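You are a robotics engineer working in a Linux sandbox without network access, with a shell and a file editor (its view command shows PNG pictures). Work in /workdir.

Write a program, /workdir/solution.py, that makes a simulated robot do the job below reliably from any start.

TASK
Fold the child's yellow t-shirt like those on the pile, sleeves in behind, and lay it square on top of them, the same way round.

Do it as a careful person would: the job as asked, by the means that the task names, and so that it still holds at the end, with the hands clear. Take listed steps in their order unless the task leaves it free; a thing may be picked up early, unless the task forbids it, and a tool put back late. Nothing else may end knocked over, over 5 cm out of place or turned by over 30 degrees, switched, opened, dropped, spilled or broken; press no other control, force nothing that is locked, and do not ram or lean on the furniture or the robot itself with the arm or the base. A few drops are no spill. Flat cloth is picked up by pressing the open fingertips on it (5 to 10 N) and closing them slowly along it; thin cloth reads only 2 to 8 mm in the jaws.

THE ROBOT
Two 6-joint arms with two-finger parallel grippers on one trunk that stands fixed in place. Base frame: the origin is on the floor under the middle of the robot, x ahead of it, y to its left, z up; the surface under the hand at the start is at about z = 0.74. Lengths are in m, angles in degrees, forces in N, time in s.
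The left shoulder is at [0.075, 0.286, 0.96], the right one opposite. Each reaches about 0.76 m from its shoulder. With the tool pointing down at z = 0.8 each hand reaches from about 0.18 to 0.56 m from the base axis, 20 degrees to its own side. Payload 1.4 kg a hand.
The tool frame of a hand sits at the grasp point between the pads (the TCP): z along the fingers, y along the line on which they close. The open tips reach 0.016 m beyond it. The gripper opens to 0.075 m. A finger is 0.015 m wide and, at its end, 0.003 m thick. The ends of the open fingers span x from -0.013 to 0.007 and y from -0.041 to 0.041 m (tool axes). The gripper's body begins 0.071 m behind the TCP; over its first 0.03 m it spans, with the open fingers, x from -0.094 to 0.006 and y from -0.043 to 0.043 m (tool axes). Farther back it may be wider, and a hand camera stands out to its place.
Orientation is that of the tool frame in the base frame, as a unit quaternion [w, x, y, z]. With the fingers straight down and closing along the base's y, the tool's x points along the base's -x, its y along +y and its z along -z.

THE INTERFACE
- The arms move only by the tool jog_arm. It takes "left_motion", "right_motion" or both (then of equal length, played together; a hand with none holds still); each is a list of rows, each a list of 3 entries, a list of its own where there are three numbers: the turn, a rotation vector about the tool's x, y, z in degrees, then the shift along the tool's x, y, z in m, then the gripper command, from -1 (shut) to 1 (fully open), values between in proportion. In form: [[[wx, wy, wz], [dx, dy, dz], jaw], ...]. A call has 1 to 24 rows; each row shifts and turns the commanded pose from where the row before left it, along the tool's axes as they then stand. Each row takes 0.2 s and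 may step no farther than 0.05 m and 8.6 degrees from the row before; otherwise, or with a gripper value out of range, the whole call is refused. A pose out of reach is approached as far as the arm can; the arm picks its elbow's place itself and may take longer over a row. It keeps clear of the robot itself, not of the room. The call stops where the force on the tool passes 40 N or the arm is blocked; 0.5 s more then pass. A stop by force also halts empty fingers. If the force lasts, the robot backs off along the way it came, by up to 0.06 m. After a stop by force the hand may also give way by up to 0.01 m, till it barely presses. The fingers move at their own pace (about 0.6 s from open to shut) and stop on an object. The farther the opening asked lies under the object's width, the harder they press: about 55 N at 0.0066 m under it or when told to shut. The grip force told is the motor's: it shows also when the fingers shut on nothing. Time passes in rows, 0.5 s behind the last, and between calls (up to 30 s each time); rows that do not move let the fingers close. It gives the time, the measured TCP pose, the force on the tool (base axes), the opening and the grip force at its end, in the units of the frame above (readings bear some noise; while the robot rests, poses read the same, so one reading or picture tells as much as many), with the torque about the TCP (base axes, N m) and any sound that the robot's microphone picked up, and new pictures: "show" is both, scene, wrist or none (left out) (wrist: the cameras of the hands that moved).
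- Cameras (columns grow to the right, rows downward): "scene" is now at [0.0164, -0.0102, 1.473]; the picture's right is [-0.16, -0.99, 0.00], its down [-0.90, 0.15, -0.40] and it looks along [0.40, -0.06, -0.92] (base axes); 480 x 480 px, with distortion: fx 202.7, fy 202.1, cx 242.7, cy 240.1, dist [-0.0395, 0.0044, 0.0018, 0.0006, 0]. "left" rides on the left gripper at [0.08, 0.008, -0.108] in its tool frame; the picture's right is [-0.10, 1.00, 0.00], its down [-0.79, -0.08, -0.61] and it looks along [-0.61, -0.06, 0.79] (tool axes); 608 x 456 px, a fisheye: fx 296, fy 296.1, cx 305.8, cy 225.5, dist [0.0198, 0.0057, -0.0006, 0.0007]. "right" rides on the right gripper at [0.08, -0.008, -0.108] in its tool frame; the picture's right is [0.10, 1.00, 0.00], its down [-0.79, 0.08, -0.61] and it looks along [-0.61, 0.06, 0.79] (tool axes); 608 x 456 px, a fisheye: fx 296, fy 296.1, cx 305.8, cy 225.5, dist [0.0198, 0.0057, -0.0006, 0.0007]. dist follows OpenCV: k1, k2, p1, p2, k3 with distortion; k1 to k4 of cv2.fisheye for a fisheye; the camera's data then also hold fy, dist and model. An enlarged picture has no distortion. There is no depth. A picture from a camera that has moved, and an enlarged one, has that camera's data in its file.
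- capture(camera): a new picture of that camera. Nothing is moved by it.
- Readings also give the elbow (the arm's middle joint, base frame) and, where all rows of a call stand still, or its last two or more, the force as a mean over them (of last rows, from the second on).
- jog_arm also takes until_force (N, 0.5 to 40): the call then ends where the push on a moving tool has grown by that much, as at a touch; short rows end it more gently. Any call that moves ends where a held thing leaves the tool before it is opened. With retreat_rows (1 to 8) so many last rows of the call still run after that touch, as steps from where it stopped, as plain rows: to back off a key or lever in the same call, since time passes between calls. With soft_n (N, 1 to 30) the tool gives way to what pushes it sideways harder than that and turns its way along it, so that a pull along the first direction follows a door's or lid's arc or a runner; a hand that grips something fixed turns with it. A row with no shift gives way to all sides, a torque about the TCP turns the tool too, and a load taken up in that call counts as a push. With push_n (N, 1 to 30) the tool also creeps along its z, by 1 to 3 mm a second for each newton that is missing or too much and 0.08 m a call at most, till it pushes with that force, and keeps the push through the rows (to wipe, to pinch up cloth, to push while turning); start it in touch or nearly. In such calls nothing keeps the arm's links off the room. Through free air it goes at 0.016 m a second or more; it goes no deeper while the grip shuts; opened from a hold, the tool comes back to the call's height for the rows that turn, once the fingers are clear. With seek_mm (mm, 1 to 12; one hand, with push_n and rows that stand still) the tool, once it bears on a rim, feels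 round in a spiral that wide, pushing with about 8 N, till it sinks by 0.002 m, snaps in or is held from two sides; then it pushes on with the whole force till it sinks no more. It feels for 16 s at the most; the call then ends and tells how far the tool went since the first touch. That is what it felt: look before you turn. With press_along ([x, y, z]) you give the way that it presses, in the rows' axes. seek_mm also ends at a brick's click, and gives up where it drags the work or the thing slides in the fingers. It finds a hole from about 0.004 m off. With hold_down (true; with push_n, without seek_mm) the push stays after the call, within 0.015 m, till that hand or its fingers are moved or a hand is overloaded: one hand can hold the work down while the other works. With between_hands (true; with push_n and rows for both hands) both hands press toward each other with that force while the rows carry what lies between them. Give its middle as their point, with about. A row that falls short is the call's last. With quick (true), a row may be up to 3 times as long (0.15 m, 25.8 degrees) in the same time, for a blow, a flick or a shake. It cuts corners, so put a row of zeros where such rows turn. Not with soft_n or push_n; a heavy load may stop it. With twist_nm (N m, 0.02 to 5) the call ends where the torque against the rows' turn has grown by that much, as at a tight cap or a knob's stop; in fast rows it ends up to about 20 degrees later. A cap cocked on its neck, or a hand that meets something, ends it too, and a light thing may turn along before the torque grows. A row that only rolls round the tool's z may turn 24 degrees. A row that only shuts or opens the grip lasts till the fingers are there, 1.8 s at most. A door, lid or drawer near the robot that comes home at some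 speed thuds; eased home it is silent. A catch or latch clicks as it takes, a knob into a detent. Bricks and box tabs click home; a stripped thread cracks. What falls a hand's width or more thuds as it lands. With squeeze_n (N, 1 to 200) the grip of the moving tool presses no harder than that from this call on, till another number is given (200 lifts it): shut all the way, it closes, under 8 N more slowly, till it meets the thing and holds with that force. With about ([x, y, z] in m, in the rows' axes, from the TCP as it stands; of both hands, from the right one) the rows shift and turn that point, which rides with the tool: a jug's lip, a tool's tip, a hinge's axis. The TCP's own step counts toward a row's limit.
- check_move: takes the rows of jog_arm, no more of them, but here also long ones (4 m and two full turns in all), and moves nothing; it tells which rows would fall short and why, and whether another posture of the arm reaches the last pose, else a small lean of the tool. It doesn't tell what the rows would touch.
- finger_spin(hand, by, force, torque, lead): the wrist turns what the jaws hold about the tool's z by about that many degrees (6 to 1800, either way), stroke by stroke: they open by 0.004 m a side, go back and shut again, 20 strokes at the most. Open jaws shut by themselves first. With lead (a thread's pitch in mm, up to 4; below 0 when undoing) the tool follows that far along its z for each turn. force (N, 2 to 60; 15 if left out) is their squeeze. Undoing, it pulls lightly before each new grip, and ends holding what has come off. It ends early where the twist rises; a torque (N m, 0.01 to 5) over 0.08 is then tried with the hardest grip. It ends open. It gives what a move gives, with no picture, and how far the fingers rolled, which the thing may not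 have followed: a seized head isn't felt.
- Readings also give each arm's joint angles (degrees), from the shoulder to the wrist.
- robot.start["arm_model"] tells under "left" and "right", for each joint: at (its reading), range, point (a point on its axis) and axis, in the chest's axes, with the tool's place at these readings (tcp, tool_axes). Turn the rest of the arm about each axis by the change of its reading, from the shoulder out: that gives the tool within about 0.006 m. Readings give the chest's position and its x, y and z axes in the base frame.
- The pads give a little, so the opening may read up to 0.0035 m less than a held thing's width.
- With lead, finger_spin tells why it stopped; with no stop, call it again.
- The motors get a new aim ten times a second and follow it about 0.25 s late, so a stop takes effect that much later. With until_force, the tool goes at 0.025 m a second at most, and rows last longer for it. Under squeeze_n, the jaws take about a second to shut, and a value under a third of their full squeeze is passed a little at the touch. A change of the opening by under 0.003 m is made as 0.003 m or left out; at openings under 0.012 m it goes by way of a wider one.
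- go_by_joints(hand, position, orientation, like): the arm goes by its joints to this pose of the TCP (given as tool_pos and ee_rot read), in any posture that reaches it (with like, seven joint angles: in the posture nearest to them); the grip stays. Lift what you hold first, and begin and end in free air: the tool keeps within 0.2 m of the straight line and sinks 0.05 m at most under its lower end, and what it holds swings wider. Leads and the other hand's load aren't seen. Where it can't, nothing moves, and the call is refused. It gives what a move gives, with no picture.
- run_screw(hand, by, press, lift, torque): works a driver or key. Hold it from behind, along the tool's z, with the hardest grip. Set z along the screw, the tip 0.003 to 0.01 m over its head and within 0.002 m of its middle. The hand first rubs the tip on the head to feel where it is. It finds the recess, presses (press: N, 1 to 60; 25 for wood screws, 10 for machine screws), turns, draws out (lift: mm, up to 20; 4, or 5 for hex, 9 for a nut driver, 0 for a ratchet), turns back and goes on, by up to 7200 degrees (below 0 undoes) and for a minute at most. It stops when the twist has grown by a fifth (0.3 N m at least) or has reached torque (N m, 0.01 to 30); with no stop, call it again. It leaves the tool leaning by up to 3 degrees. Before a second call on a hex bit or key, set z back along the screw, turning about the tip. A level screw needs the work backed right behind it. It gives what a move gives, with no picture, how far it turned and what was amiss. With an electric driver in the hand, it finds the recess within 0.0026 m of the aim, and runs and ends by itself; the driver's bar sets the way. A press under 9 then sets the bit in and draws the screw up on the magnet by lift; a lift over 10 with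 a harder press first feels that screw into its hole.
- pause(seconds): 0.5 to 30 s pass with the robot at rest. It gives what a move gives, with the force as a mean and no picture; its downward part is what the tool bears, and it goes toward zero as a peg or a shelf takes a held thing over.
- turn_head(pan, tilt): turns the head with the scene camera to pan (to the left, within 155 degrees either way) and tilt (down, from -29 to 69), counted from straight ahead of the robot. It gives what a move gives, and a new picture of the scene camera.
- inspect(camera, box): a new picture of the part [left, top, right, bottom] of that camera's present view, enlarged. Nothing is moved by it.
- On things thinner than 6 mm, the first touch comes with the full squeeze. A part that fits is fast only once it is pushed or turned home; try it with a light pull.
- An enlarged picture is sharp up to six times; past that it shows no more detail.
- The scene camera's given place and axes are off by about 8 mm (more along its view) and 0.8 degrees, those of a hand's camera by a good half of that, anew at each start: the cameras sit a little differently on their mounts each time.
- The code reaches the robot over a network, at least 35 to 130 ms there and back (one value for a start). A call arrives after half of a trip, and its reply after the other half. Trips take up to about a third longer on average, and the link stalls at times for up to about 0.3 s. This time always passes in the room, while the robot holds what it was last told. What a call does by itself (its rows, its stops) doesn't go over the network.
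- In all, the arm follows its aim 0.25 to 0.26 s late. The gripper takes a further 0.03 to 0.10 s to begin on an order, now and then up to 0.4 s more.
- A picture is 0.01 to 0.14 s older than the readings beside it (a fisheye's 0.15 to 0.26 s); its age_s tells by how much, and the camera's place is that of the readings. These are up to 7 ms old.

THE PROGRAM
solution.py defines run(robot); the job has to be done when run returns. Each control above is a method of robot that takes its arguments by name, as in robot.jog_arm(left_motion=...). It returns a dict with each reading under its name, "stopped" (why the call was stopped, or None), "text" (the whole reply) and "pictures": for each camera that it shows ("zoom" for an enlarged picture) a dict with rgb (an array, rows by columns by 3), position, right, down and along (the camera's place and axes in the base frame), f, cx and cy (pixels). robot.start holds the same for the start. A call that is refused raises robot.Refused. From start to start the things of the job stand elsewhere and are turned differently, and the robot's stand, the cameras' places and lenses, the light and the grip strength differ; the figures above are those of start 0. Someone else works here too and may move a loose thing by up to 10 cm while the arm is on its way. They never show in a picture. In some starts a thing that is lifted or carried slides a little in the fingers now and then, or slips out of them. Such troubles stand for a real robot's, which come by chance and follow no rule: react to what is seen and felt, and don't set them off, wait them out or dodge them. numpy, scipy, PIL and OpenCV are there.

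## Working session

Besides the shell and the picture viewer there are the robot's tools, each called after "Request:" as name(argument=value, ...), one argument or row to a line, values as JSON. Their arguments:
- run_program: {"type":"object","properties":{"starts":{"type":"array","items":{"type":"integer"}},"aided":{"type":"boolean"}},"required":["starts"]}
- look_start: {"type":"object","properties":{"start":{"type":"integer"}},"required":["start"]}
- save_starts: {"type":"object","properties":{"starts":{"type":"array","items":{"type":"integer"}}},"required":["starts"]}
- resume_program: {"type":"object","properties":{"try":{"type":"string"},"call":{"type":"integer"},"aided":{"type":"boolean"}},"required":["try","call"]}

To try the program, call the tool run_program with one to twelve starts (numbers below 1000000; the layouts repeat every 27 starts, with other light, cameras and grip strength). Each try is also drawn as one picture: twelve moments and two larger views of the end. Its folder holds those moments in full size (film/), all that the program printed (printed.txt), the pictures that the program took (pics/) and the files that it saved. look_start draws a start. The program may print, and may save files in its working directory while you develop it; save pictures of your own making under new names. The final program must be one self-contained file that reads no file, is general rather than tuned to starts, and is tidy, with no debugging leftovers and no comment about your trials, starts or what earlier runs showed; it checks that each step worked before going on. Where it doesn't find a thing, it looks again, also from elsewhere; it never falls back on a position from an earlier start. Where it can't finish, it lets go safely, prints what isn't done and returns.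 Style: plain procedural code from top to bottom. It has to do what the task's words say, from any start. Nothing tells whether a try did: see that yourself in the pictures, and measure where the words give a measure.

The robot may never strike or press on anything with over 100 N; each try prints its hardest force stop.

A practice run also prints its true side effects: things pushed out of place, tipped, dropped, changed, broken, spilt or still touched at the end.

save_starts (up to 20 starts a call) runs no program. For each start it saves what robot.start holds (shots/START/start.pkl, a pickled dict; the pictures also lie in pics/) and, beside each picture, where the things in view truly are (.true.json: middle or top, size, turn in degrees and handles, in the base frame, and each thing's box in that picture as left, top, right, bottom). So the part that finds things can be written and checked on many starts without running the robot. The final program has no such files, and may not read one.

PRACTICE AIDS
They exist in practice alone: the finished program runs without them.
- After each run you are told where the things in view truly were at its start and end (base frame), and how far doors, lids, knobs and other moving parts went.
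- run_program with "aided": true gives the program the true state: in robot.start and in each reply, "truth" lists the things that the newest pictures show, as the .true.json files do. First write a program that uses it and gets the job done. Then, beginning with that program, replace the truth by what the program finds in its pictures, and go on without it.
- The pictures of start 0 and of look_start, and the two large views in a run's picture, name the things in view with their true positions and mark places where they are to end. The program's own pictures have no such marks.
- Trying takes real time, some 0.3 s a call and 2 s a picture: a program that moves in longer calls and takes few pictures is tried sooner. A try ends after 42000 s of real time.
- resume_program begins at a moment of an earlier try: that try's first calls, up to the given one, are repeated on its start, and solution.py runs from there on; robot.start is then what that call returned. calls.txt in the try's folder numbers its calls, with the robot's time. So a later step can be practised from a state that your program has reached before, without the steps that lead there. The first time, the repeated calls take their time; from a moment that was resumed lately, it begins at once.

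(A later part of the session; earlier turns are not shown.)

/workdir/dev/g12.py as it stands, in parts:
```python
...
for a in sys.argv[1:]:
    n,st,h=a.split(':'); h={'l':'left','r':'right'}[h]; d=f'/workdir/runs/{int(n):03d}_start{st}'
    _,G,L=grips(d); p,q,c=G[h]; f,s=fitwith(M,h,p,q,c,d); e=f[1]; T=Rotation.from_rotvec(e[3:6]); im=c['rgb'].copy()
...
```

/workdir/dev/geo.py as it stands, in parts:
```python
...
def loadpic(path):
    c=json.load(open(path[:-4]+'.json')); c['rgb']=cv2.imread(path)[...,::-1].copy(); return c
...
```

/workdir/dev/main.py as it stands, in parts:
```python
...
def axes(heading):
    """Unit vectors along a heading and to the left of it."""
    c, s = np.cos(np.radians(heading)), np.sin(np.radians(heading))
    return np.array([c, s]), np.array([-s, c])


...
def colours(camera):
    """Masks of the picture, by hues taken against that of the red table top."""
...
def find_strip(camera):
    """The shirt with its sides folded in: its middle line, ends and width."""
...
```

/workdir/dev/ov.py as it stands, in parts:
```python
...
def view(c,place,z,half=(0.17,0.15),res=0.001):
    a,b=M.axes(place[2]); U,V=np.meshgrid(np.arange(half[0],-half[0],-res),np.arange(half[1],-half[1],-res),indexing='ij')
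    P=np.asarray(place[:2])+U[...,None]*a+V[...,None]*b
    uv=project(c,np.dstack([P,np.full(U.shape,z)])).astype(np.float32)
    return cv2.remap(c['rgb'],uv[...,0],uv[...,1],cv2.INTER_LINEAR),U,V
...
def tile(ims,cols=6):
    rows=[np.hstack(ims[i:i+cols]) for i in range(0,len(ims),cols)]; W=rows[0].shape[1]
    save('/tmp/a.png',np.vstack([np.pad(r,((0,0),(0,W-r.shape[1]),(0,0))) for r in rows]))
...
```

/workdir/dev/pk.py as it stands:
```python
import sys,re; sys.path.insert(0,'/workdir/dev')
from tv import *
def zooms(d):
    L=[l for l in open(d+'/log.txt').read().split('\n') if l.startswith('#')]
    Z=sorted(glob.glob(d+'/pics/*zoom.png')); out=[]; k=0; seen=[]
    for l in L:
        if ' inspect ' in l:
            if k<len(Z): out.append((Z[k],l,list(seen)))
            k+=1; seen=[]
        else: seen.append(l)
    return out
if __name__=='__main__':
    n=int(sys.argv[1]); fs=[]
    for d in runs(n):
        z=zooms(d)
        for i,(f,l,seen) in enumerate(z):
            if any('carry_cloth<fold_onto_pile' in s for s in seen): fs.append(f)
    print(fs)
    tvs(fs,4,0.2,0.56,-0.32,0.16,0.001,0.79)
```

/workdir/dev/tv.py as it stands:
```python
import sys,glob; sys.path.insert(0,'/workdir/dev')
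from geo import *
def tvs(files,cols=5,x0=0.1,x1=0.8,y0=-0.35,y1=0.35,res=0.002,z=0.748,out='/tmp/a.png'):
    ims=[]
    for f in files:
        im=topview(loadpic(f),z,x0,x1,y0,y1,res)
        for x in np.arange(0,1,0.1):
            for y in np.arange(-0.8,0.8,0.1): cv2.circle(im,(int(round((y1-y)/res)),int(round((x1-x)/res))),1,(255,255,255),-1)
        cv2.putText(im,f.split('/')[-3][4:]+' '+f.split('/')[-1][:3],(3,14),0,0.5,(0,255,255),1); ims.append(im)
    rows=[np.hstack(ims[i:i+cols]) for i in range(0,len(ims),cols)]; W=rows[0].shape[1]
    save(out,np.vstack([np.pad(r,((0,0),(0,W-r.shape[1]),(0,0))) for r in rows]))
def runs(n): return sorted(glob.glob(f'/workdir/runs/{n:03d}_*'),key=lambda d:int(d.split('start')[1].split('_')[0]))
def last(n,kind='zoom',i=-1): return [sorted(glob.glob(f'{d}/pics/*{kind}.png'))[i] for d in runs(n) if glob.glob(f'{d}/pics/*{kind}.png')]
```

View /tmp/end.png

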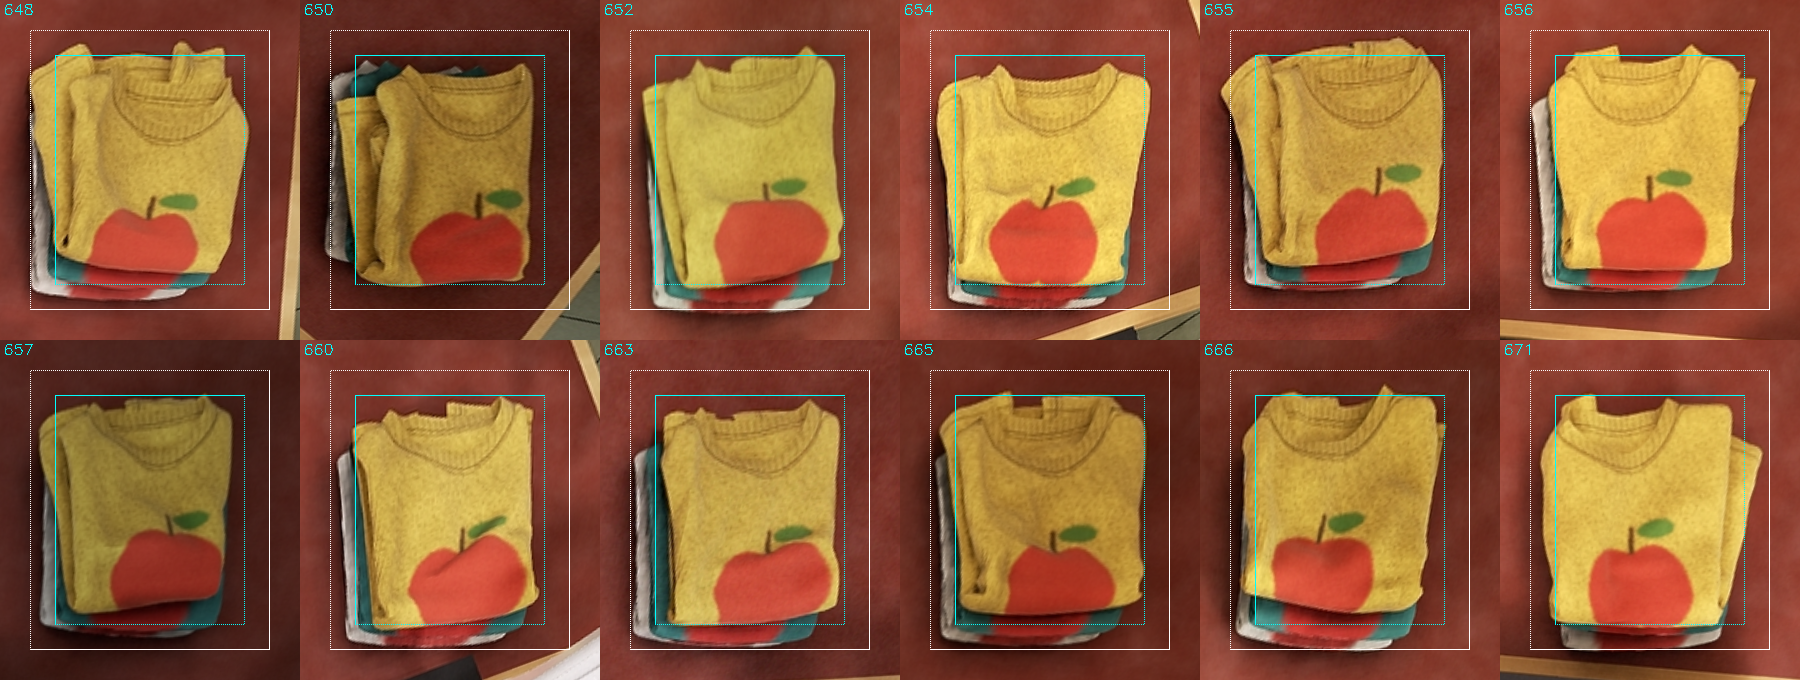

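View /tmp/a.png

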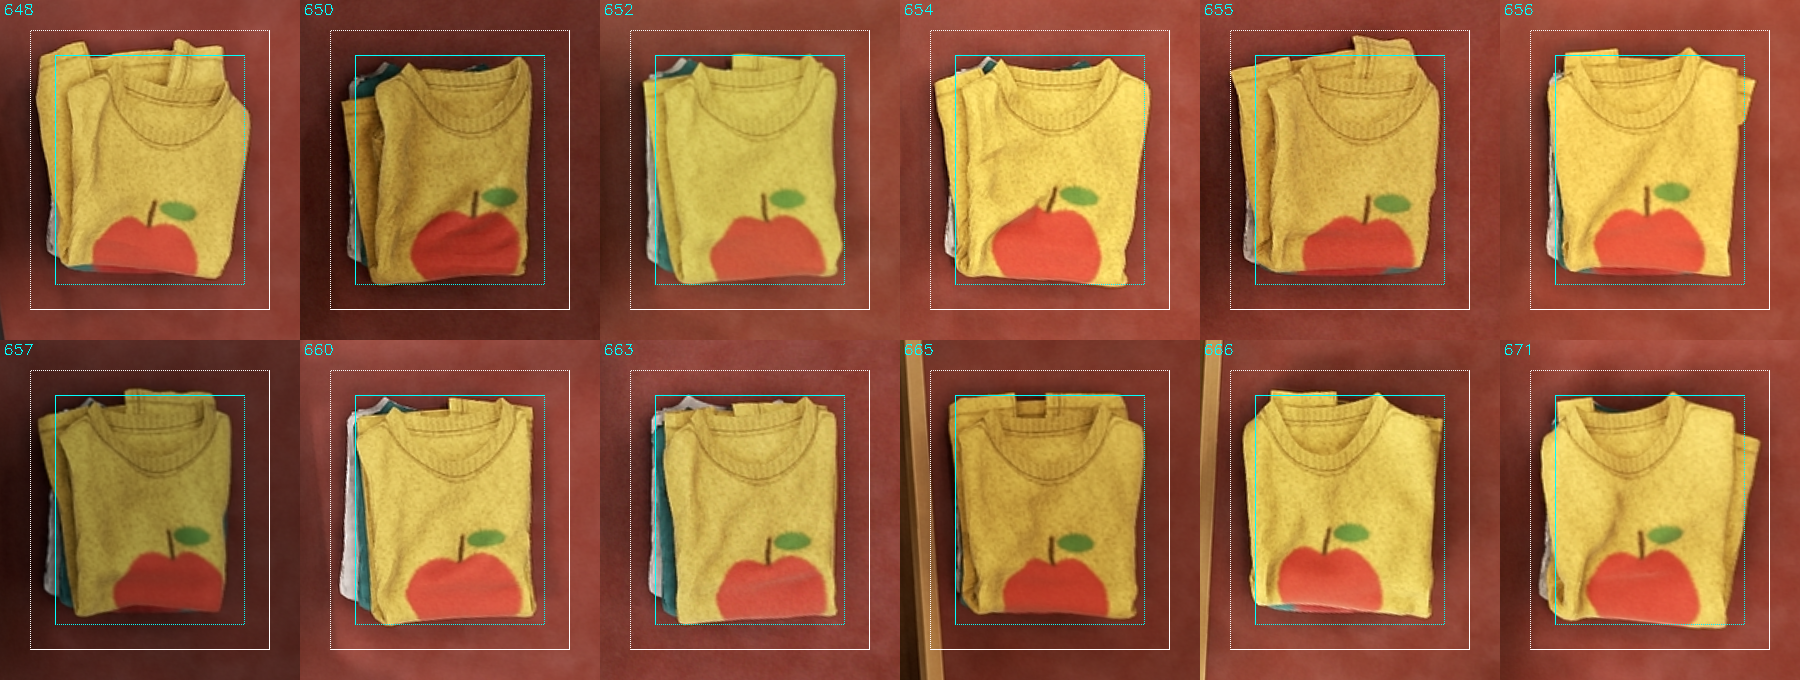

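```bash
cd /workdir; cat dev/st.py; python3 dev/st.py 046; grep -h "find_strip" runs/046*/log.txt | awk 'NR%2==0' | cut -c1-200
```

```text
import sys; sys.path.insert(0,'/workdir/dev')
from pk import *
import main as M
np.set_printoptions(precision=0,suppress=True)
fs=[]
for n in map(int,sys.argv[1:]):
  for d in runs(n):
    z=[a for a in zooms(d) if 'look_at_strip' in a[1]]
    if not z: continue
    f=z[0][0]; c=loadpic(f); s=M.find_strip(c)
    if s is None: print(d,'none'); continue
    fs.append(f); a,b=M.axes(s['heading']); m=M.colours(c)
    patch=M.largest(M.from_above(c,m['yellow'],0.748)); mot=M.largest(patch&M.from_above(c,m['red'],0.748))
    P=M.GRID[mot]-s['hem']; Q=s['points']-s['hem']; tip=Q[Q@a>s['length']-0.012]@b
    print(d.split('/')[-1],'hem',s['hem']*1000,'hd %.0f L %.0f'%(s['heading'],s['length']*1000),s['widths']*1000,'apple %.0f collar %.0f'%((P@b).mean()*1000,(tip.min()+tip.max())*500),open(d+'/log.txt').readline().strip()[8:])
tvs(fs,4,0.24,0.52,-0.02,0.5,0.0011,0.748)
046_start648 hem [377.   6.] hd 85 L 416 [164. 169. 167. 164. 165. 165. 167. 156. 157.] apple -2 collar -8 head turn_head t=1.2 real=3
046_start650 hem [370.  21.] hd 88 L 413 [159. 158. 153. 150. 152. 155. 158. 156. 140.] apple -21 collar -13 head turn_head t=1.1 real=3
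046_start652 hem [378.  -2.] hd 84 L 435 [155. 151. 155. 158. 159. 163. 163. 152. 150.] apple -11 collar -9 head turn_head t=1.3 real=4
046_start654 hem [375.  12.] hd 86 L 424 [169. 169. 169. 168. 165. 162. 163. 159. 155.] apple -3 collar -5 head turn_head t=1.2 real=4
046_start655 hem [397.  18.] hd 83 L 430 [160. 160. 161. 159. 160. 158. 160. 153. 152.] apple -14 collar -10 head turn_head t=1.2 real=4
046_start656 hem [380.   6.] hd 85 L 430 [163. 171. 171. 170. 168. 168. 167. 161. 154.] apple -8 collar 2 head turn_head t=1.2 real=3
046_start657 hem [378.   6.] hd 87 L 417 [163. 158. 152. 152. 150. 154. 156. 152. 142.] apple -20 collar -5 head turn_head t=1.2 real=4
046_start660 hem [380.   4.] hd 88 L 424 [162. 160. 156. 153. 150. 154. 160. 166. 144.] apple -14 collar -9 head turn_head t=1.1 real=3
046_start663 hem [367.  -8.] hd 85 L 435 [147. 151. 151. 152. 153. 158. 159. 151. 145.] apple -15 collar -8 head turn_head t=1.4 real=4
046_start665 hem [378.  10.] hd 85 L 423 [160. 161. 164. 165. 169. 169. 166. 164. 160.] apple -3 collar -1 head turn_head t=1.3 real=4
046_start666 hem [376.   4.] hd 87 L 421 [160. 162. 165. 168. 168. 169. 173. 170. 166.] apple 6 collar -5 head turn_head t=1.3 real=4
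046_start671 hem [401.  12.] hd 87 L 434 [188. 186. 182. 177. 171. 167. 166. 164. 159.] apple -9 collar -6 head turn_head t=1.1 real=4
   > find_strip {'hem': [0.377, 0.006], 'heading': 84.91, 'length': 0.416, 'widths': [0.162, 0.17, 0.167, 0.164, 0.165, 0.165, 0.167, 0.156, 0.157]}
   > find_strip {'hem': [0.37, 0.021], 'heading': 87.796, 'length': 0.414, 'widths': [0.159, 0.158, 0.153, 0.15, 0.152, 0.155, 0.158, 0.156, 0.138]}
   > find_strip {'hem': [0.378, -0.003], 'heading': 83.547, 'length': 0.436, 'widths': [0.155, 0.152, 0.155, 0.158, 0.159, 0.163, 0.163, 0.152, 0.15]}
   > find_strip {'hem': [0.375, 0.012], 'heading': 86.122, 'length': 0.424, 'widths': [0.171, 0.169, 0.17, 0.169, 0.165, 0.163, 0.163, 0.159, 0.155]}
   > find_strip {'hem': [0.398, 0.018], 'heading': 83.231, 'length': 0.431, 'widths': [0.16, 0.16, 0.161, 0.16, 0.16, 0.159, 0.16, 0.154, 0.152]}
   > find_strip {'hem': [0.38, 0.006], 'heading': 85.163, 'length': 0.43, 'widths': [0.163, 0.171, 0.171, 0.17, 0.168, 0.168, 0.167, 0.161, 0.154]}
   > find_strip {'hem': [0.378, 0.006], 'heading': 86.816, 'length': 0.416, 'widths': [0.163, 0.158, 0.152, 0.151, 0.149, 0.154, 0.156, 0.154, 0.142]}
   > find_strip {'hem': [0.38, 0.004], 'heading': 88.183, 'length': 0.424, 'widths': [0.162, 0.16, 0.156, 0.153, 0.15, 0.154, 0.16, 0.166, 0.144]}
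   > find_strip {'hem': [0.367, -0.007], 'heading': 84.772, 'length': 0.435, 'widths': [0.146, 0.151, 0.151, 0.152, 0.153, 0.157, 0.159, 0.151, 0.145]}
   > find_strip {'hem': [0.377, 0.01], 'heading': 85.504, 'length': 0.423, 'widths': [0.16, 0.16, 0.164, 0.168, 0.168, 0.168, 0.166, 0.164, 0.16]}
   > find_strip {'hem': [0.376, 0.004], 'heading': 87.017, 'length': 0.421, 'widths': [0.16, 0.162, 0.165, 0.168, 0.168, 0.17, 0.173, 0.17, 0.166]}
   > find_strip {'hem': [0.401, 0.012], 'heading': 86.724, 'length': 0.434, 'widths': [0.188, 0.186, 0.182, 0.177, 0.171, 0.168, 0.168, 0.165, 0.159]}
```

View /tmp/a.png

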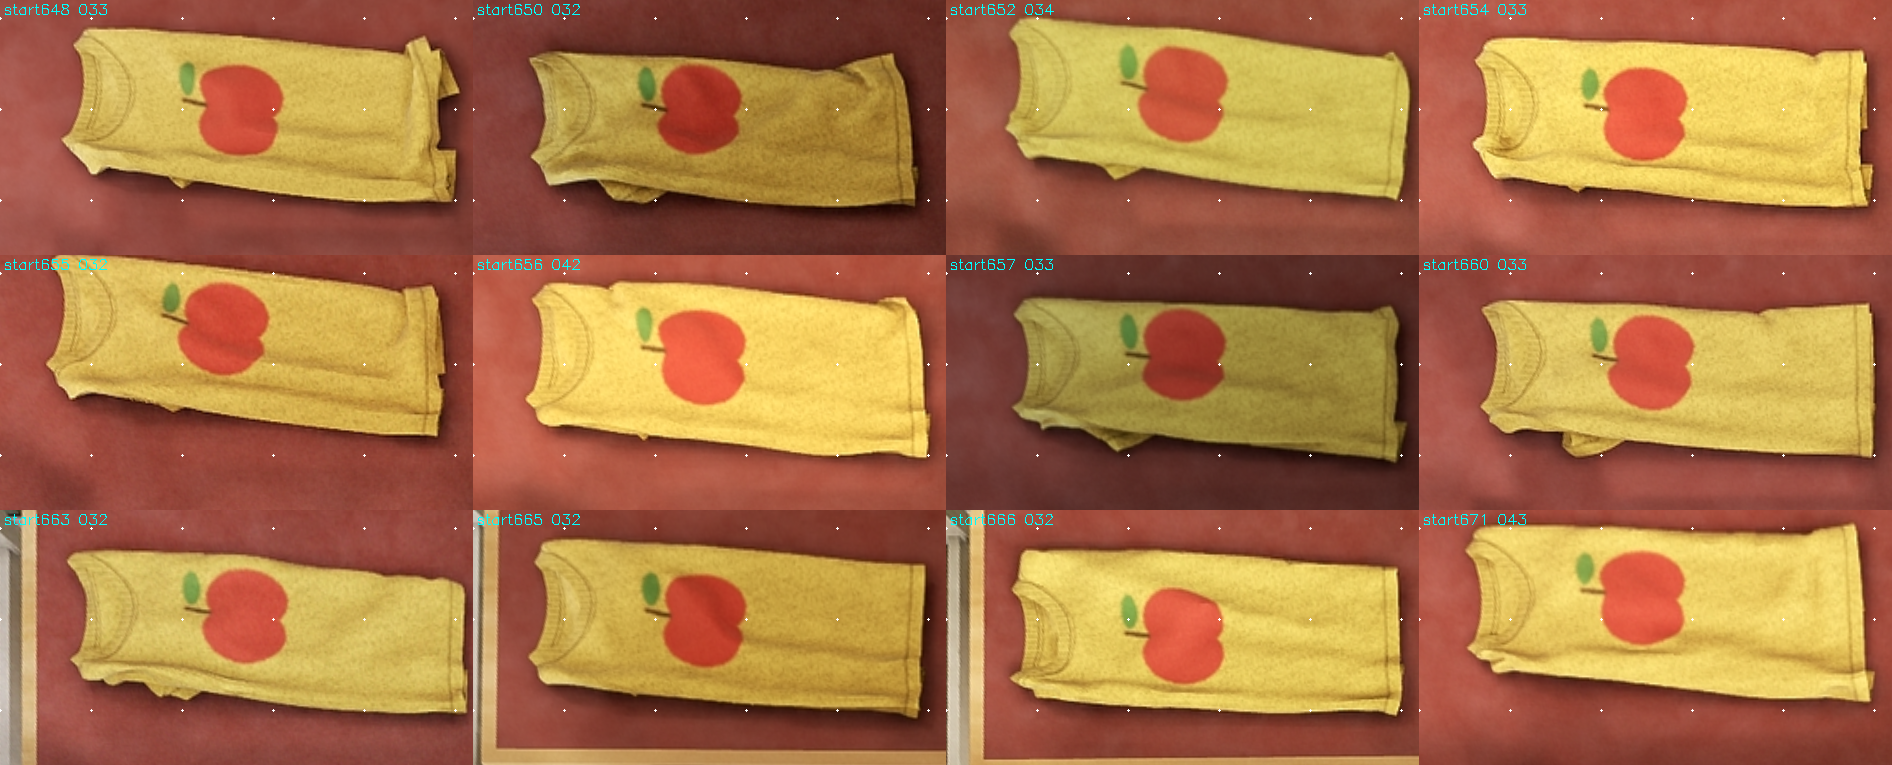

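```bash
cd /workdir; cat dev/g10.py; echo ---; cat dev/g11.py; echo ---; cat dev/pk.py; sed -n 1,125p runs/046_start648/log.txt | cut -c1-190
```

```text
import sys; sys.path.insert(0,'/workdir/dev')
from ov import *
from scipy.spatial.transform import Rotation
rows=[]
for n in map(int,sys.argv[1:]):
  for d in runs(n):
    z=zooms(d); a=[x for x in z if 'take_fold_line' in x[1]]; b=[x for x in z if 'look_at_strip' in x[1]]
    if not b: continue
    sh=M.find_shirt(loadpic(a[-1][0])); c=loadpic(b[0][0]); s=M.find_strip(c)
    if not s or not sh: continue
    L=open(d+'/log.txt').read().split('\n')
    he=[[float(x) for x in re.findall(r'-?\d+\.?\d*',l)] for l in L if '> hand_error' in l][:2]
    al,ac=M.axes(sh['heading']); near=sh['hem']+0.035*al+0.086*ac
    g=M.pinching('right',near-np.array(he[0][:2])/1000,sh['heading'],0)
    A,B=M.axes(s['heading']); u,v=(s['points']-s['hem'])@A,(s['points']-s['hem'])@B
    side=lambda u0:np.percentile(v[abs(u-u0)<0.008],[0.5,99.5])*1000
    tens=[l.split()[-1] for l in L if '> carry_cloth' in l][:4]
    im,_,_=view(c,np.r_[s['hem']+0.21*A,s['heading']],0.748,half=(0.25,0.12),res=0.0016)
    t=f"{d.split('start')[1]} {g[1]-sh['heading']:+.0f} {g[2]:+.0f}"
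    cv2.putText(im,t,(3,14),0,0.45,(0,255,255),1); cv2.putText(im,f"{sh['hem'][0]:.2f} {sh['hem'][1]:+.2f}",(3,308),0,0.45,(0,255,255),1)
    rows.append((sh['hem'][0],f"run{n} {t:12s} hem {sh['hem'].round(2)} err {he[0][:2]} {he[0][3:6]} far/near @hem {side(0.015).round()} @.12 {side(0.12).round()} @mid {side(0.23).round()} @sh {side(0.37).round()} L {s['length']*1000:.0f} {tens}",im))
rows.sort(key=lambda r:r[0])
for r in rows: print(re.sub(r'\s+',' ',r[1]).replace('.0,',',').replace("'",''))
tile([r[2] for r in rows],10)
---
import sys; sys.path.insert(0,'/workdir/dev')
from ov import *
rows=[]
for n in map(int,sys.argv[1:]):
  for d in runs(n):
    L=open(d+'/log.txt').read().split('\n'); num=lambda l:[float(x) for x in re.findall(r'-?\d+\.?\d*',l)]
    he=[num(l) for l in L if '> hand_error' in l][:2]
    if len(he)<2: continue
    idx=[i for i,l in enumerate(L) if 'carry_cloth<fold_sleeves' in l]; out=[]
    for i in idx:
        a={L[i+k].split()[0]:num(L[i+k]) for k in (1,2)}; b=np.array(a['l'][:3])-a['r'][:3]; sp=np.linalg.norm(b)
        out.append(f"{sp*1000:.0f}/{(np.array(a['r'][9:12])-a['l'][9:12])@b/sp/2:+.1f}")
    tens=[float(l.split()[-1]) for l in L if '> carry_cloth' in l][:3]
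    rows.append((he[1][1]-he[0][1],f"run{n} {d.split('start')[1]:4s} dy {he[1][1]-he[0][1]:+3.0f} R {he[0][0]:+3.0f} {he[0][1]:+3.0f} L {he[1][0]:+3.0f} {he[1][1]:+3.0f} relief {[round(t*1000) for t in tens]} "+' '.join(out)))
for r in sorted(rows): print(r[1])
---
import sys,re; sys.path.insert(0,'/workdir/dev')
from tv import *
def zooms(d):
    L=[l for l in open(d+'/log.txt').read().split('\n') if l.startswith('#')]
    Z=sorted(glob.glob(d+'/pics/*zoom.png')); out=[]; k=0; seen=[]
    for l in L:
        if ' inspect ' in l:
            if k<len(Z): out.append((Z[k],l,list(seen)))
            k+=1; seen=[]
        else: seen.append(l)
    return out
if __name__=='__main__':
    n=int(sys.argv[1]); fs=[]
    for d in runs(n):
        z=zooms(d)
        for i,(f,l,seen) in enumerate(z):
            if any('carry_cloth<fold_onto_pile' in s for s in seen): fs.append(f)
    print(fs)
    tvs(fs,4,0.2,0.56,-0.32,0.16,0.001,0.79)
#1 turn_head turn_head t=1.2 real=3
#2 jog_arm stand_aside t=4.5 real=11
     l p=[0.149 0.603 0.998] e=[-1.  3. -2.] rot=[ 1.  0. -1.] F=[-0.8, -2.3, -1.4] w=75.0
     r p=[ 0.151 -0.603  0.998] e=[ 1. -3. -2.] rot=[-1. -0.  1.] F=[-0.2, 1.8, -1.1] w=75.0
#3 inspect look<search<take_hem t=None real=12
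   > find_shirt {'hem': [0.166, -0.06], 'heading': -0.464}
#4 jog_arm reach_over<take<take_hem t=10.2 real=27
     r p=[ 0.224 -0.004  0.879] e=[13. -1. 16.] rot=[ 1. -0.  1.] F=[-0.3, -0.4, 1.8] w=50.0
#5 jog_arm reach_over<take<take_hem t=11.2 real=29
     r p=[0.214 0.027 0.854] e=[-0.  1. -0.] rot=[-0.  0.  0.] F=[-1.5, -2.4, 0.1] w=50.0
#6 pause reach_over<take<take_hem t=12.2 real=32
     l p=[0.148 0.6   0.998] F=[0.2, -1.4, -0.9] q=[-73.0, 18.7, 0.0, 78.6, 82.4, 90.4, -3.4] rot=[0.0, -0.571, 0.821, 0.004]
     r p=[0.214 0.029 0.854] F=[-0.9, -0.3, 0.0] q=[55.5, 33.7, 0.0, 92.1, 58.4, 82.0, 56.2] rot=[-0.078, 0.008, 0.997, 0.008]
#7 capture hand_error<take<take_hem t=None real=34
   > hand_error ('right', 'ok', (array([-10.,  15.]), array([ 2.9, -2.7,  2.4])))
#8 jog_arm pinch<take<take_hem t=13.6 real=37
     r p=[0.206 0.012 0.797] e=[-5.  1.  3.] rot=[ 0.  1. -1.] F=[-0.8, -0.8, 1.1] w=50.0
#9 jog_arm pinch<take<take_hem t=14.6 real=39
     r p=[0.212 0.013 0.769] e=[ 1.  1. -1.] rot=[-0. -0. -1.] F=[0.5, -0.3, 1.2] w=50.0
#10 jog_arm pinch<take<take_hem t=17.3 real=114
     r p=[0.209 0.012 0.76 ] e=[-3. -1. -9.] rot=[ 0.  1. -0.] F=[0.4, 0.4, 7.9] w=4.0
#11 jog_arm take_fold_line<fold_sleeves t=18.9 real=163
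     r p=[ 0.225 -0.011  0.79 ] e=[  0.  -7. -10.] rot=[-3. -0. -1.] F=[0.8, 0.2, -0.9] w=3.8
#12 jog_arm reach_over<take<take_fold_line t=23.2 real=313
     l p=[0.544 0.03  0.841] e=[-1.  3.  7.] rot=[ 0.  2. -1.] F=[-1.6, 0.7, 0.0] w=50.0
#13 pause reach_over<take<take_fold_line t=24.3 real=347
     l p=[0.549 0.028 0.842] F=[-2.2, 1.7, 0.3] q=[31.7, 52.8, 0.0, 62.2, 36.2, 105.8, 27.1] rot=[0.28, 0.005, 0.96, -0.005]
     r p=[ 0.228 -0.005  0.793] F=[1.0, 0.7, -0.7] q=[45.7, 20.9, 0.0, 134.8, 1.7, 71.1, 50.1] rot=[0.01, 0.005, 0.968, 0.251]
#14 capture hand_error<take<take_fold_line t=None real=350
   > hand_error ('left', 'ok', (array([13., -3.]), array([-1. ,  2.6, -3.2])))
#15 jog_arm pinch<take<take_fold_line t=25.7 real=395
     l p=[0.533 0.031 0.788] e=[ 1.  1. -0.] rot=[ 0.  0. -0.] F=[0.5, 0.1, 1.2] w=50.0
#16 jog_arm pinch<take<take_fold_line t=26.8 real=432
     l p=[0.535 0.029 0.767] e=[ 2. -1.  1.] rot=[-0. -0.  0.] F=[0.8, 0.0, 0.4] w=50.0
#17 jog_arm pinch<take<take_fold_line t=34.4 real=735
     l p=[0.546 0.025 0.756] e=[ 12.  -4. -10.] rot=[-1. -3.  1.] F=[-2.8, 2.2, 9.9] w=5.3
#18 jog_arm carry_cloth<fold_sleeves t=39.8 real=916
     l p=[0.346 0.366 1.104] e=[ 6. -0.  2.] rot=[1. 2. 0.] F=[0.9, -0.6, 0.7] w=5.1
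     r p=[0.282 0.014 1.104] e=[-4.  0.  2.] rot=[ 2.  0. -0.] F=[-0.8, -1.8, -2.1] w=3.6
#19 jog_arm carry_cloth<fold_sleeves t=41.1 real=959
     l p=[0.321 0.388 1.105] e=[-1. -1. -1.] rot=[-0.  0. -0.] F=[1.5, 0.1, 0.9] w=5.1
     r p=[0.282 0.033 1.106] e=[1. 1. 1.] rot=[ 0. -0.  0.] F=[-0.2, 0.6, -0.4] w=3.6
   > carry_cloth 0
#20 jog_arm carry_cloth<fold_sleeves t=44.1 real=1056
     l p=[0.536 0.364 0.899] e=[-1. -3.  3.] rot=[-0.  0. -1.] F=[-3.8, -0.9, -0.2] w=5.1
     r p=[0.514 0.01  0.908] e=[-3. -2.  1.] rot=[-1.  1. -0.] F=[-2.8, -1.7, -1.1] w=3.6
   > carry_cloth 0
#21 jog_arm carry_cloth<fold_sleeves t=45.6 real=1095
     l p=[0.45  0.374 0.832] e=[-1. -0. -4.] rot=[-0.  1.  1.] F=[2.0, -0.2, -0.9] w=5.1
     r p=[0.436 0.02  0.843] e=[10.  0.  1.] rot=[ 0. -2.  1.] F=[-2.4, -2.0, 0.3] w=3.6
   > carry_cloth 0
#22 jog_arm carry_cloth<fold_sleeves t=47.4 real=1148
     l p=[0.344 0.384 0.769] e=[-1.  1. -1.] rot=[-0.  1.  0.] F=[1.4, -1.7, -0.9] w=5.1
     r p=[0.312 0.026 0.769] e=[-3. -3. -1.] rot=[-1.  1.  0.] F=[1.9, 2.5, -0.5] w=3.6
   > carry_cloth 0.0025
#23 jog_arm set_jaws<fold_sleeves t=48.5 real=1179
     l p=[0.348 0.385 0.77 ] e=[4. 1. 0.] rot=[ 0. -1. -0.] F=[1.3, 0.8, -0.4] w=30.0
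     r p=[0.311 0.026 0.769] e=[-0.  0.  0.] rot=[-0.  0. -0.] F=[-0.9, -1.4, 0.0] w=29.6
#24 jog_arm fold_sleeves t=49.7 real=1200
     l p=[0.33  0.386 0.862] e=[10.  3. -0.] rot=[ 1. -2. -0.] F=[-0.3, -0.2, -0.5] w=30.0
     r p=[0.293 0.036 0.858] e=[ 4.  4. -4.] rot=[ 1. -0.  0.] F=[0.3, 0.2, -1.1] w=29.6
#25 jog_arm stand_aside<fold_sleeves t=54.7 real=1210
     l p=[0.148 0.601 1.006] e=[-1.  1.  6.] rot=[ 0.  2. -0.] F=[-0.4, -0.9, -0.9] w=30.0
     r p=[ 0.14  -0.604  1.015] e=[-10.  -4.  15.] rot=[-2.  1.  0.] F=[-1.0, 1.9, -0.8] w=29.6
#26 inspect look<search<look_at_strip t=None real=1212
   > find_strip {'hem': [0.377, 0.006], 'heading': 85.055, 'length': 0.416, 'widths': [0.164, 0.169, 0.167, 0.164, 0.165, 0.165, 0.167, 0.156, 0.157]}
#27 inspect look<search t=None real=1214
   > find_pile {'place': [0.403, -0.516, 9.333], 'length': 0.221, 'width': 0.184}
#28 inspect look<slide_pile<bring_pile t=None real=1215
#29 jog_arm reach_over<push_pile<slide_pile t=65.3 real=1240
     r p=[ 0.393 -0.589  0.884] e=[ 1. -2.  1.] rot=[-0. -0.  1.] F=[-2.9, 1.9, -0.4] w=75.0
#30 pause reach_over<push_pile<slide_pile t=66.3 real=1242
     l p=[0.148 0.601 1.006] F=[0.2, -1.0, 0.0] q=[-72.3, 19.9, 0.0, 75.4, 85.2, 92.1, -2.3] rot=[-0.014, -0.573, 0.819, 0.012]
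     r p=[ 0.394 -0.588  0.884] F=[-2.7, 2.9, 0.0] q=[-45.3, 54.9, 0.0, 46.8, 81.6, 87.3, 37.1] rot=[-0.028, 0.658, 0.752, 0.025]
#31 capture hand_error<error_over_pile<push_pile t=None real=1244
   > hand_error ('right', 'ok', (array([ 2., -0.]), array([-1.3, -0.9,  3.2])))
#32 jog_arm push_pile<slide_pile<bring_pile t=68.4 real=1248
     r p=[ 0.398 -0.651  0.781] e=[-3.  4.  3.] rot=[ 1.  1. -1.] F=[-2.5, 2.9, -0.1] w=75.0
#33 jog_arm push_pile<slide_pile<bring_pile t=70.4 real=1252 STOP=stopped in row 7 (right hand): the force on the tool changed by as much as was asked; the commanded pose now lies on the row
     r p=[ 0.4   -0.654  0.764] e=[-1.  1. 26.] rot=[ 0. -0. -1.] F=[2.5, -2.7, 4.2] w=75.0
#34 jog_arm push_pile<slide_pile<bring_pile t=71.6 real=1255 STOP=stopped in row 3 (right hand): the force on the tool changed by as much as was asked; the commanded pose now lies on the row
     r p=[ 0.4   -0.654  0.764] e=[-1.  1. 26.] rot=[-0. -0. -1.] F=[2.5, -3.5, 3.1] w=74.9
#35 jog_arm push_pile<slide_pile<bring_pile t=73.2 real=1258
     r p=[ 0.401 -0.634  0.772] e=[ 3. -2.  1.] rot=[-1. -1.  1.] F=[-1.7, 3.3, 1.1] w=75.0
#36 jog_arm push_pile<slide_pile<bring_pile t=76.5 real=1269
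     r p=[ 0.372 -0.569  0.767] e=[-4.  2. -3.] rot=[1. 1. 0.] F=[1.7, -2.8, -0.8] w=75.0
#37 jog_arm push_pile<slide_pile<bring_pile t=79.7 real=1282
     r p=[ 0.363 -0.508  0.771] e=[ 2. -2.  0.] rot=[-0.  0.  0.] F=[1.4, -2.7, -1.0] w=75.0
#38 jog_arm push_pile<slide_pile<bring_pile t=83.0 real=1294
     r p=[ 0.361 -0.438  0.771] e=[-1.  1.  0.] rot=[-0. -0. -0.] F=[1.1, -2.3, -0.4] w=75.0
#39 jog_arm push_pile<slide_pile<bring_pile t=83.9 real=1298
     r p=[ 0.364 -0.431  0.771] e=[ 2. -1. -0.] rot=[0. 0. 0.] F=[0.6, -1.4, -0.3] w=75.0
#40 jog_arm push_pile<slide_pile<bring_pile t=85.3 real=1301
     r p=[ 0.359 -0.457  0.88 ] e=[ 6. -4. -1.] rot=[-0. -2. -1.] F=[-0.4, -0.2, -1.3] w=75.0
   > push_pile ('made', 'rw(4,-0)@90/3/17.0')
#41 jog_arm stand_aside<slide_pile<bring_pile t=89.1 real=1308
     l p=[0.149 0.599 1.   ] e=[-1. -1. -1.] rot=[-0.  1.  0.] F=[1.1, 2.4, -0.4] w=30.0
     r p=[ 0.15  -0.601  0.999] e=[ 0. -1. -1.] rot=[ 1.  0. -0.] F=[0.2, 0.7, -1.1] w=75.0
#42 inspect look<search<look_at_pile t=None real=1309
   > find_pile {'place': [0.432, -0.355, -27.572], 'length': 0.219, 'width': 0.19}
   > look_at_pile (array([  0.432,  -0.355, -27.572]), 'err n,t,deg', array([-4., -2.]), np.float64(-0.9))
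#43 jog_arm reach_over<push_pile<slide_pile t=93.8 real=1318
     r p=[ 0.436 -0.432  0.886] e=[-9.  8.  3.] rot=[-0.  1.  3.] F=[2.1, 0.7, 0.7] w=75.0
#44 pause reach_over<push_pile<slide_pile t=94.8 real=1320
     l p=[0.149 0.599 1.   ] F=[0.3, 1.4, 0.0] q=[-72.7, 19.4, 0.0, 77.4, 83.6, 90.8, -2.4] rot=[-0.007, -0.576, 0.818, 0.003]
     r p=[ 0.439 -0.433  0.886] F=[0.2, -0.2, 0.4] q=[-27.1, 31.7, 0.0, 86.2, 62.8, 86.6, 85.9] rot=[-0.019, 0.834, 0.551, 0.024]
#45 capture hand_error<error_over_pile<push_pile t=None real=1323
   > hand_error ('right', 'ok', (array([6., 3.]), array([-2.1, -0.1,  2.5])))
#46 jog_arm push_pile<slide_pile<bring_pile t=97.0 real=1327
     r p=[ 0.405 -0.503  0.78 ] e=[-2.  2.  1.] rot=[ 1.  1. -1.] F=[0.0, 0.8, 0.7] w=75.0
#47 jog_arm push_pile<slide_pile<bring_pile t=99.2 real=1331 STOP=stopped in row 8 (right hand): the force on the tool changed by as much as was asked; the commanded pose now lies on the row
     r p=[ 0.409 -0.504  0.758] e=[ 2.  0. 20.] rot=[ 0. -0. -0.] F=[-0.2, -1.7, 3.3] w=75.0
#48 jog_arm push_pile<slide_pile<bring_pile t=100.2 real=1333 STOP=stopped in row 3 (right hand): the force on the tool changed by as much as was asked; the commanded pose now lies on the ro
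     r p=[ 0.409 -0.504  0.759] e=[ 1.  1. 21.] rot=[ 0. -0. -0.] F=[1.7, -2.5, 2.6] w=75.0
#49 jog_arm push_pile<slide_pile<bring_pile t=101.9 real=1336
     r p=[ 0.419 -0.481  0.763] e=[-0.  1. -2.] rot=[ 0. -0.  1.] F=[1.2, -1.2, -0.2] w=75.0
#50 jog_arm push_pile<slide_pile<bring_pile t=105.5 real=1348
     r p=[ 0.478 -0.432  0.769] e=[ 5. -4.  3.] rot=[-1. -1. -1.] F=[-3.0, 0.5, 1.4] w=75.0
#51 jog_arm push_pile<slide_pile<bring_pile t=109.6 real=1363
     r p=[ 0.51  -0.35   0.766] e=[-1.  1. -0.] rot=[-0.  0.  0.] F=[-3.4, 0.2, 1.5] w=75.0
#52 jog_arm push_pile<slide_pile<bring_pile t=113.6 real=1378
     r p=[ 0.511 -0.263  0.765] e=[-2.  1. -1.] rot=[ 0. -0. -0.] F=[1.1, -0.7, -0.1] w=75.0
#53 jog_arm push_pile<slide_pile<bring_pile t=117.6 real=1391
     r p=[ 0.473 -0.186  0.765] e=[-3. -0. -1.] rot=[0. 1. 0.] F=[3.1, 0.4, -1.6] w=75.0
#54 jog_arm push_pile<slide_pile<bring_pile t=118.8 real=1395
```

```bash
cd /workdir; cat > dev/g13.py <<'E'
import sys; sys.path.insert(0,'/workdir/dev')
from ov import *
ims=[]
for a in sys.argv[1:]:
    d='/workdir/runs/'+a.replace(':','_start')
    z=zooms(d); b=[x for x in z if 'look_at_strip' in x[1]]; c=loadpic(b[0][0]); s=M.find_strip(c); A,B=M.axes(s['heading'])
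    im,_,_=view(c,np.r_[s['hem']+0.21*A,s['heading']],0.748,half=(0.25,0.115),res=0.00075)
    g=im.astype(np.float32); y=M.colours({'rgb':im})['yellow']; m=np.median(g[y],0); im=np.clip((g/m-1)*2.2*170+170,0,255).astype(np.uint8)
    cv2.putText(im,a,(3,14),0,0.5,(0,255,255),1); ims.append(im)
tile(ims,6)
E
python3 dev/g13.py 046:648 046:654 046:655 046:671 046:656 046:665 046:650 046:652 046:657 046:660 046:663 046:666; python3 dev/g11.py 046; python3 dev/g10.py 046 | cut -c1-200; python3 dev/g13.py 046:648 046:654 046:655 046:671 046:656 046:665 046:650 046:652 046:657 046:660 046:663 046:666
```

```text
run46 648  dy -18 R -10 +15 L +13  -3 relief [0, 0, 0] 358/-0.7 357/+0.2 355/-0.4 354/-1.0 359/+2.1
run46 652  dy  +5 R +19 -12 L +28  -7 relief [0, 0, 0] 359/-0.8 360/-0.9 356/+0.5 353/-1.1 364/+2.2
run46 656  dy  +6 R -10  -2 L +19  +4 relief [18, 0, 0] 345/+1.5 345/+2.3 352/+1.6 346/+1.8 346/+3.8
run46 665  dy  +6 R -13  +0 L  -1  +6 relief [0, 0, 0] 353/+1.1 360/+0.6 360/+0.7 354/-0.7 361/+3.4
run46 657  dy +14 R  -0  -9 L  -5  +5 relief [0, 0, 0] 362/-2.0 363/-0.7 351/-1.0 352/-0.0 366/+2.3
run46 663  dy +18 R  -2 -37 L  +2 -19 relief [0, 17, 0] 347/+1.9 344/+1.5 356/+5.6 343/+1.1 335/+3.3
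run46 654  dy +21 R  +0 -14 L +14  +7 relief [0, 0, 0] 355/+0.1 355/-0.4 355/+1.0 352/+0.1 358/+1.7
run46 660  dy +24 R  -7 -27 L  +0  -3 relief [0, 0, 0] 350/+1.1 349/+0.8 359/+1.9 348/+1.0 350/+4.5
run46 666  dy +24 R -17 -18 L -16  +6 relief [0, 0, 0] 355/+0.6 356/+0.2 354/+0.0 352/-0.5 357/+2.4
run46 655  dy +31 R +29 -14 L +35 +17 relief [0, 2, 3] 345/+0.6 347/+0.9 351/+2.1 345/+2.2 346/+4.2
run46 650  dy +39 R  -8 -38 L  -4  +1 relief [14, 8, 7] 347/+2.2 347/+2.2 354/+3.6 344/+3.2 343/+4.7
run46 671  dy +39 R +20 -29 L +30 +10 relief [22, 9, 3] 339/+3.1 340/+2.1 350/+3.8 338/+2.4 340/+4.9Traceback (most recent call last):
  File "/workdir/dev/g10.py", line 9, in <module>
    sh=M.find_shirt(loadpic(a[-1][0])); c=loadpic(b[0][0]); s=M.find_strip(c)
                            ~^^^^
IndexError: list index out of range
```

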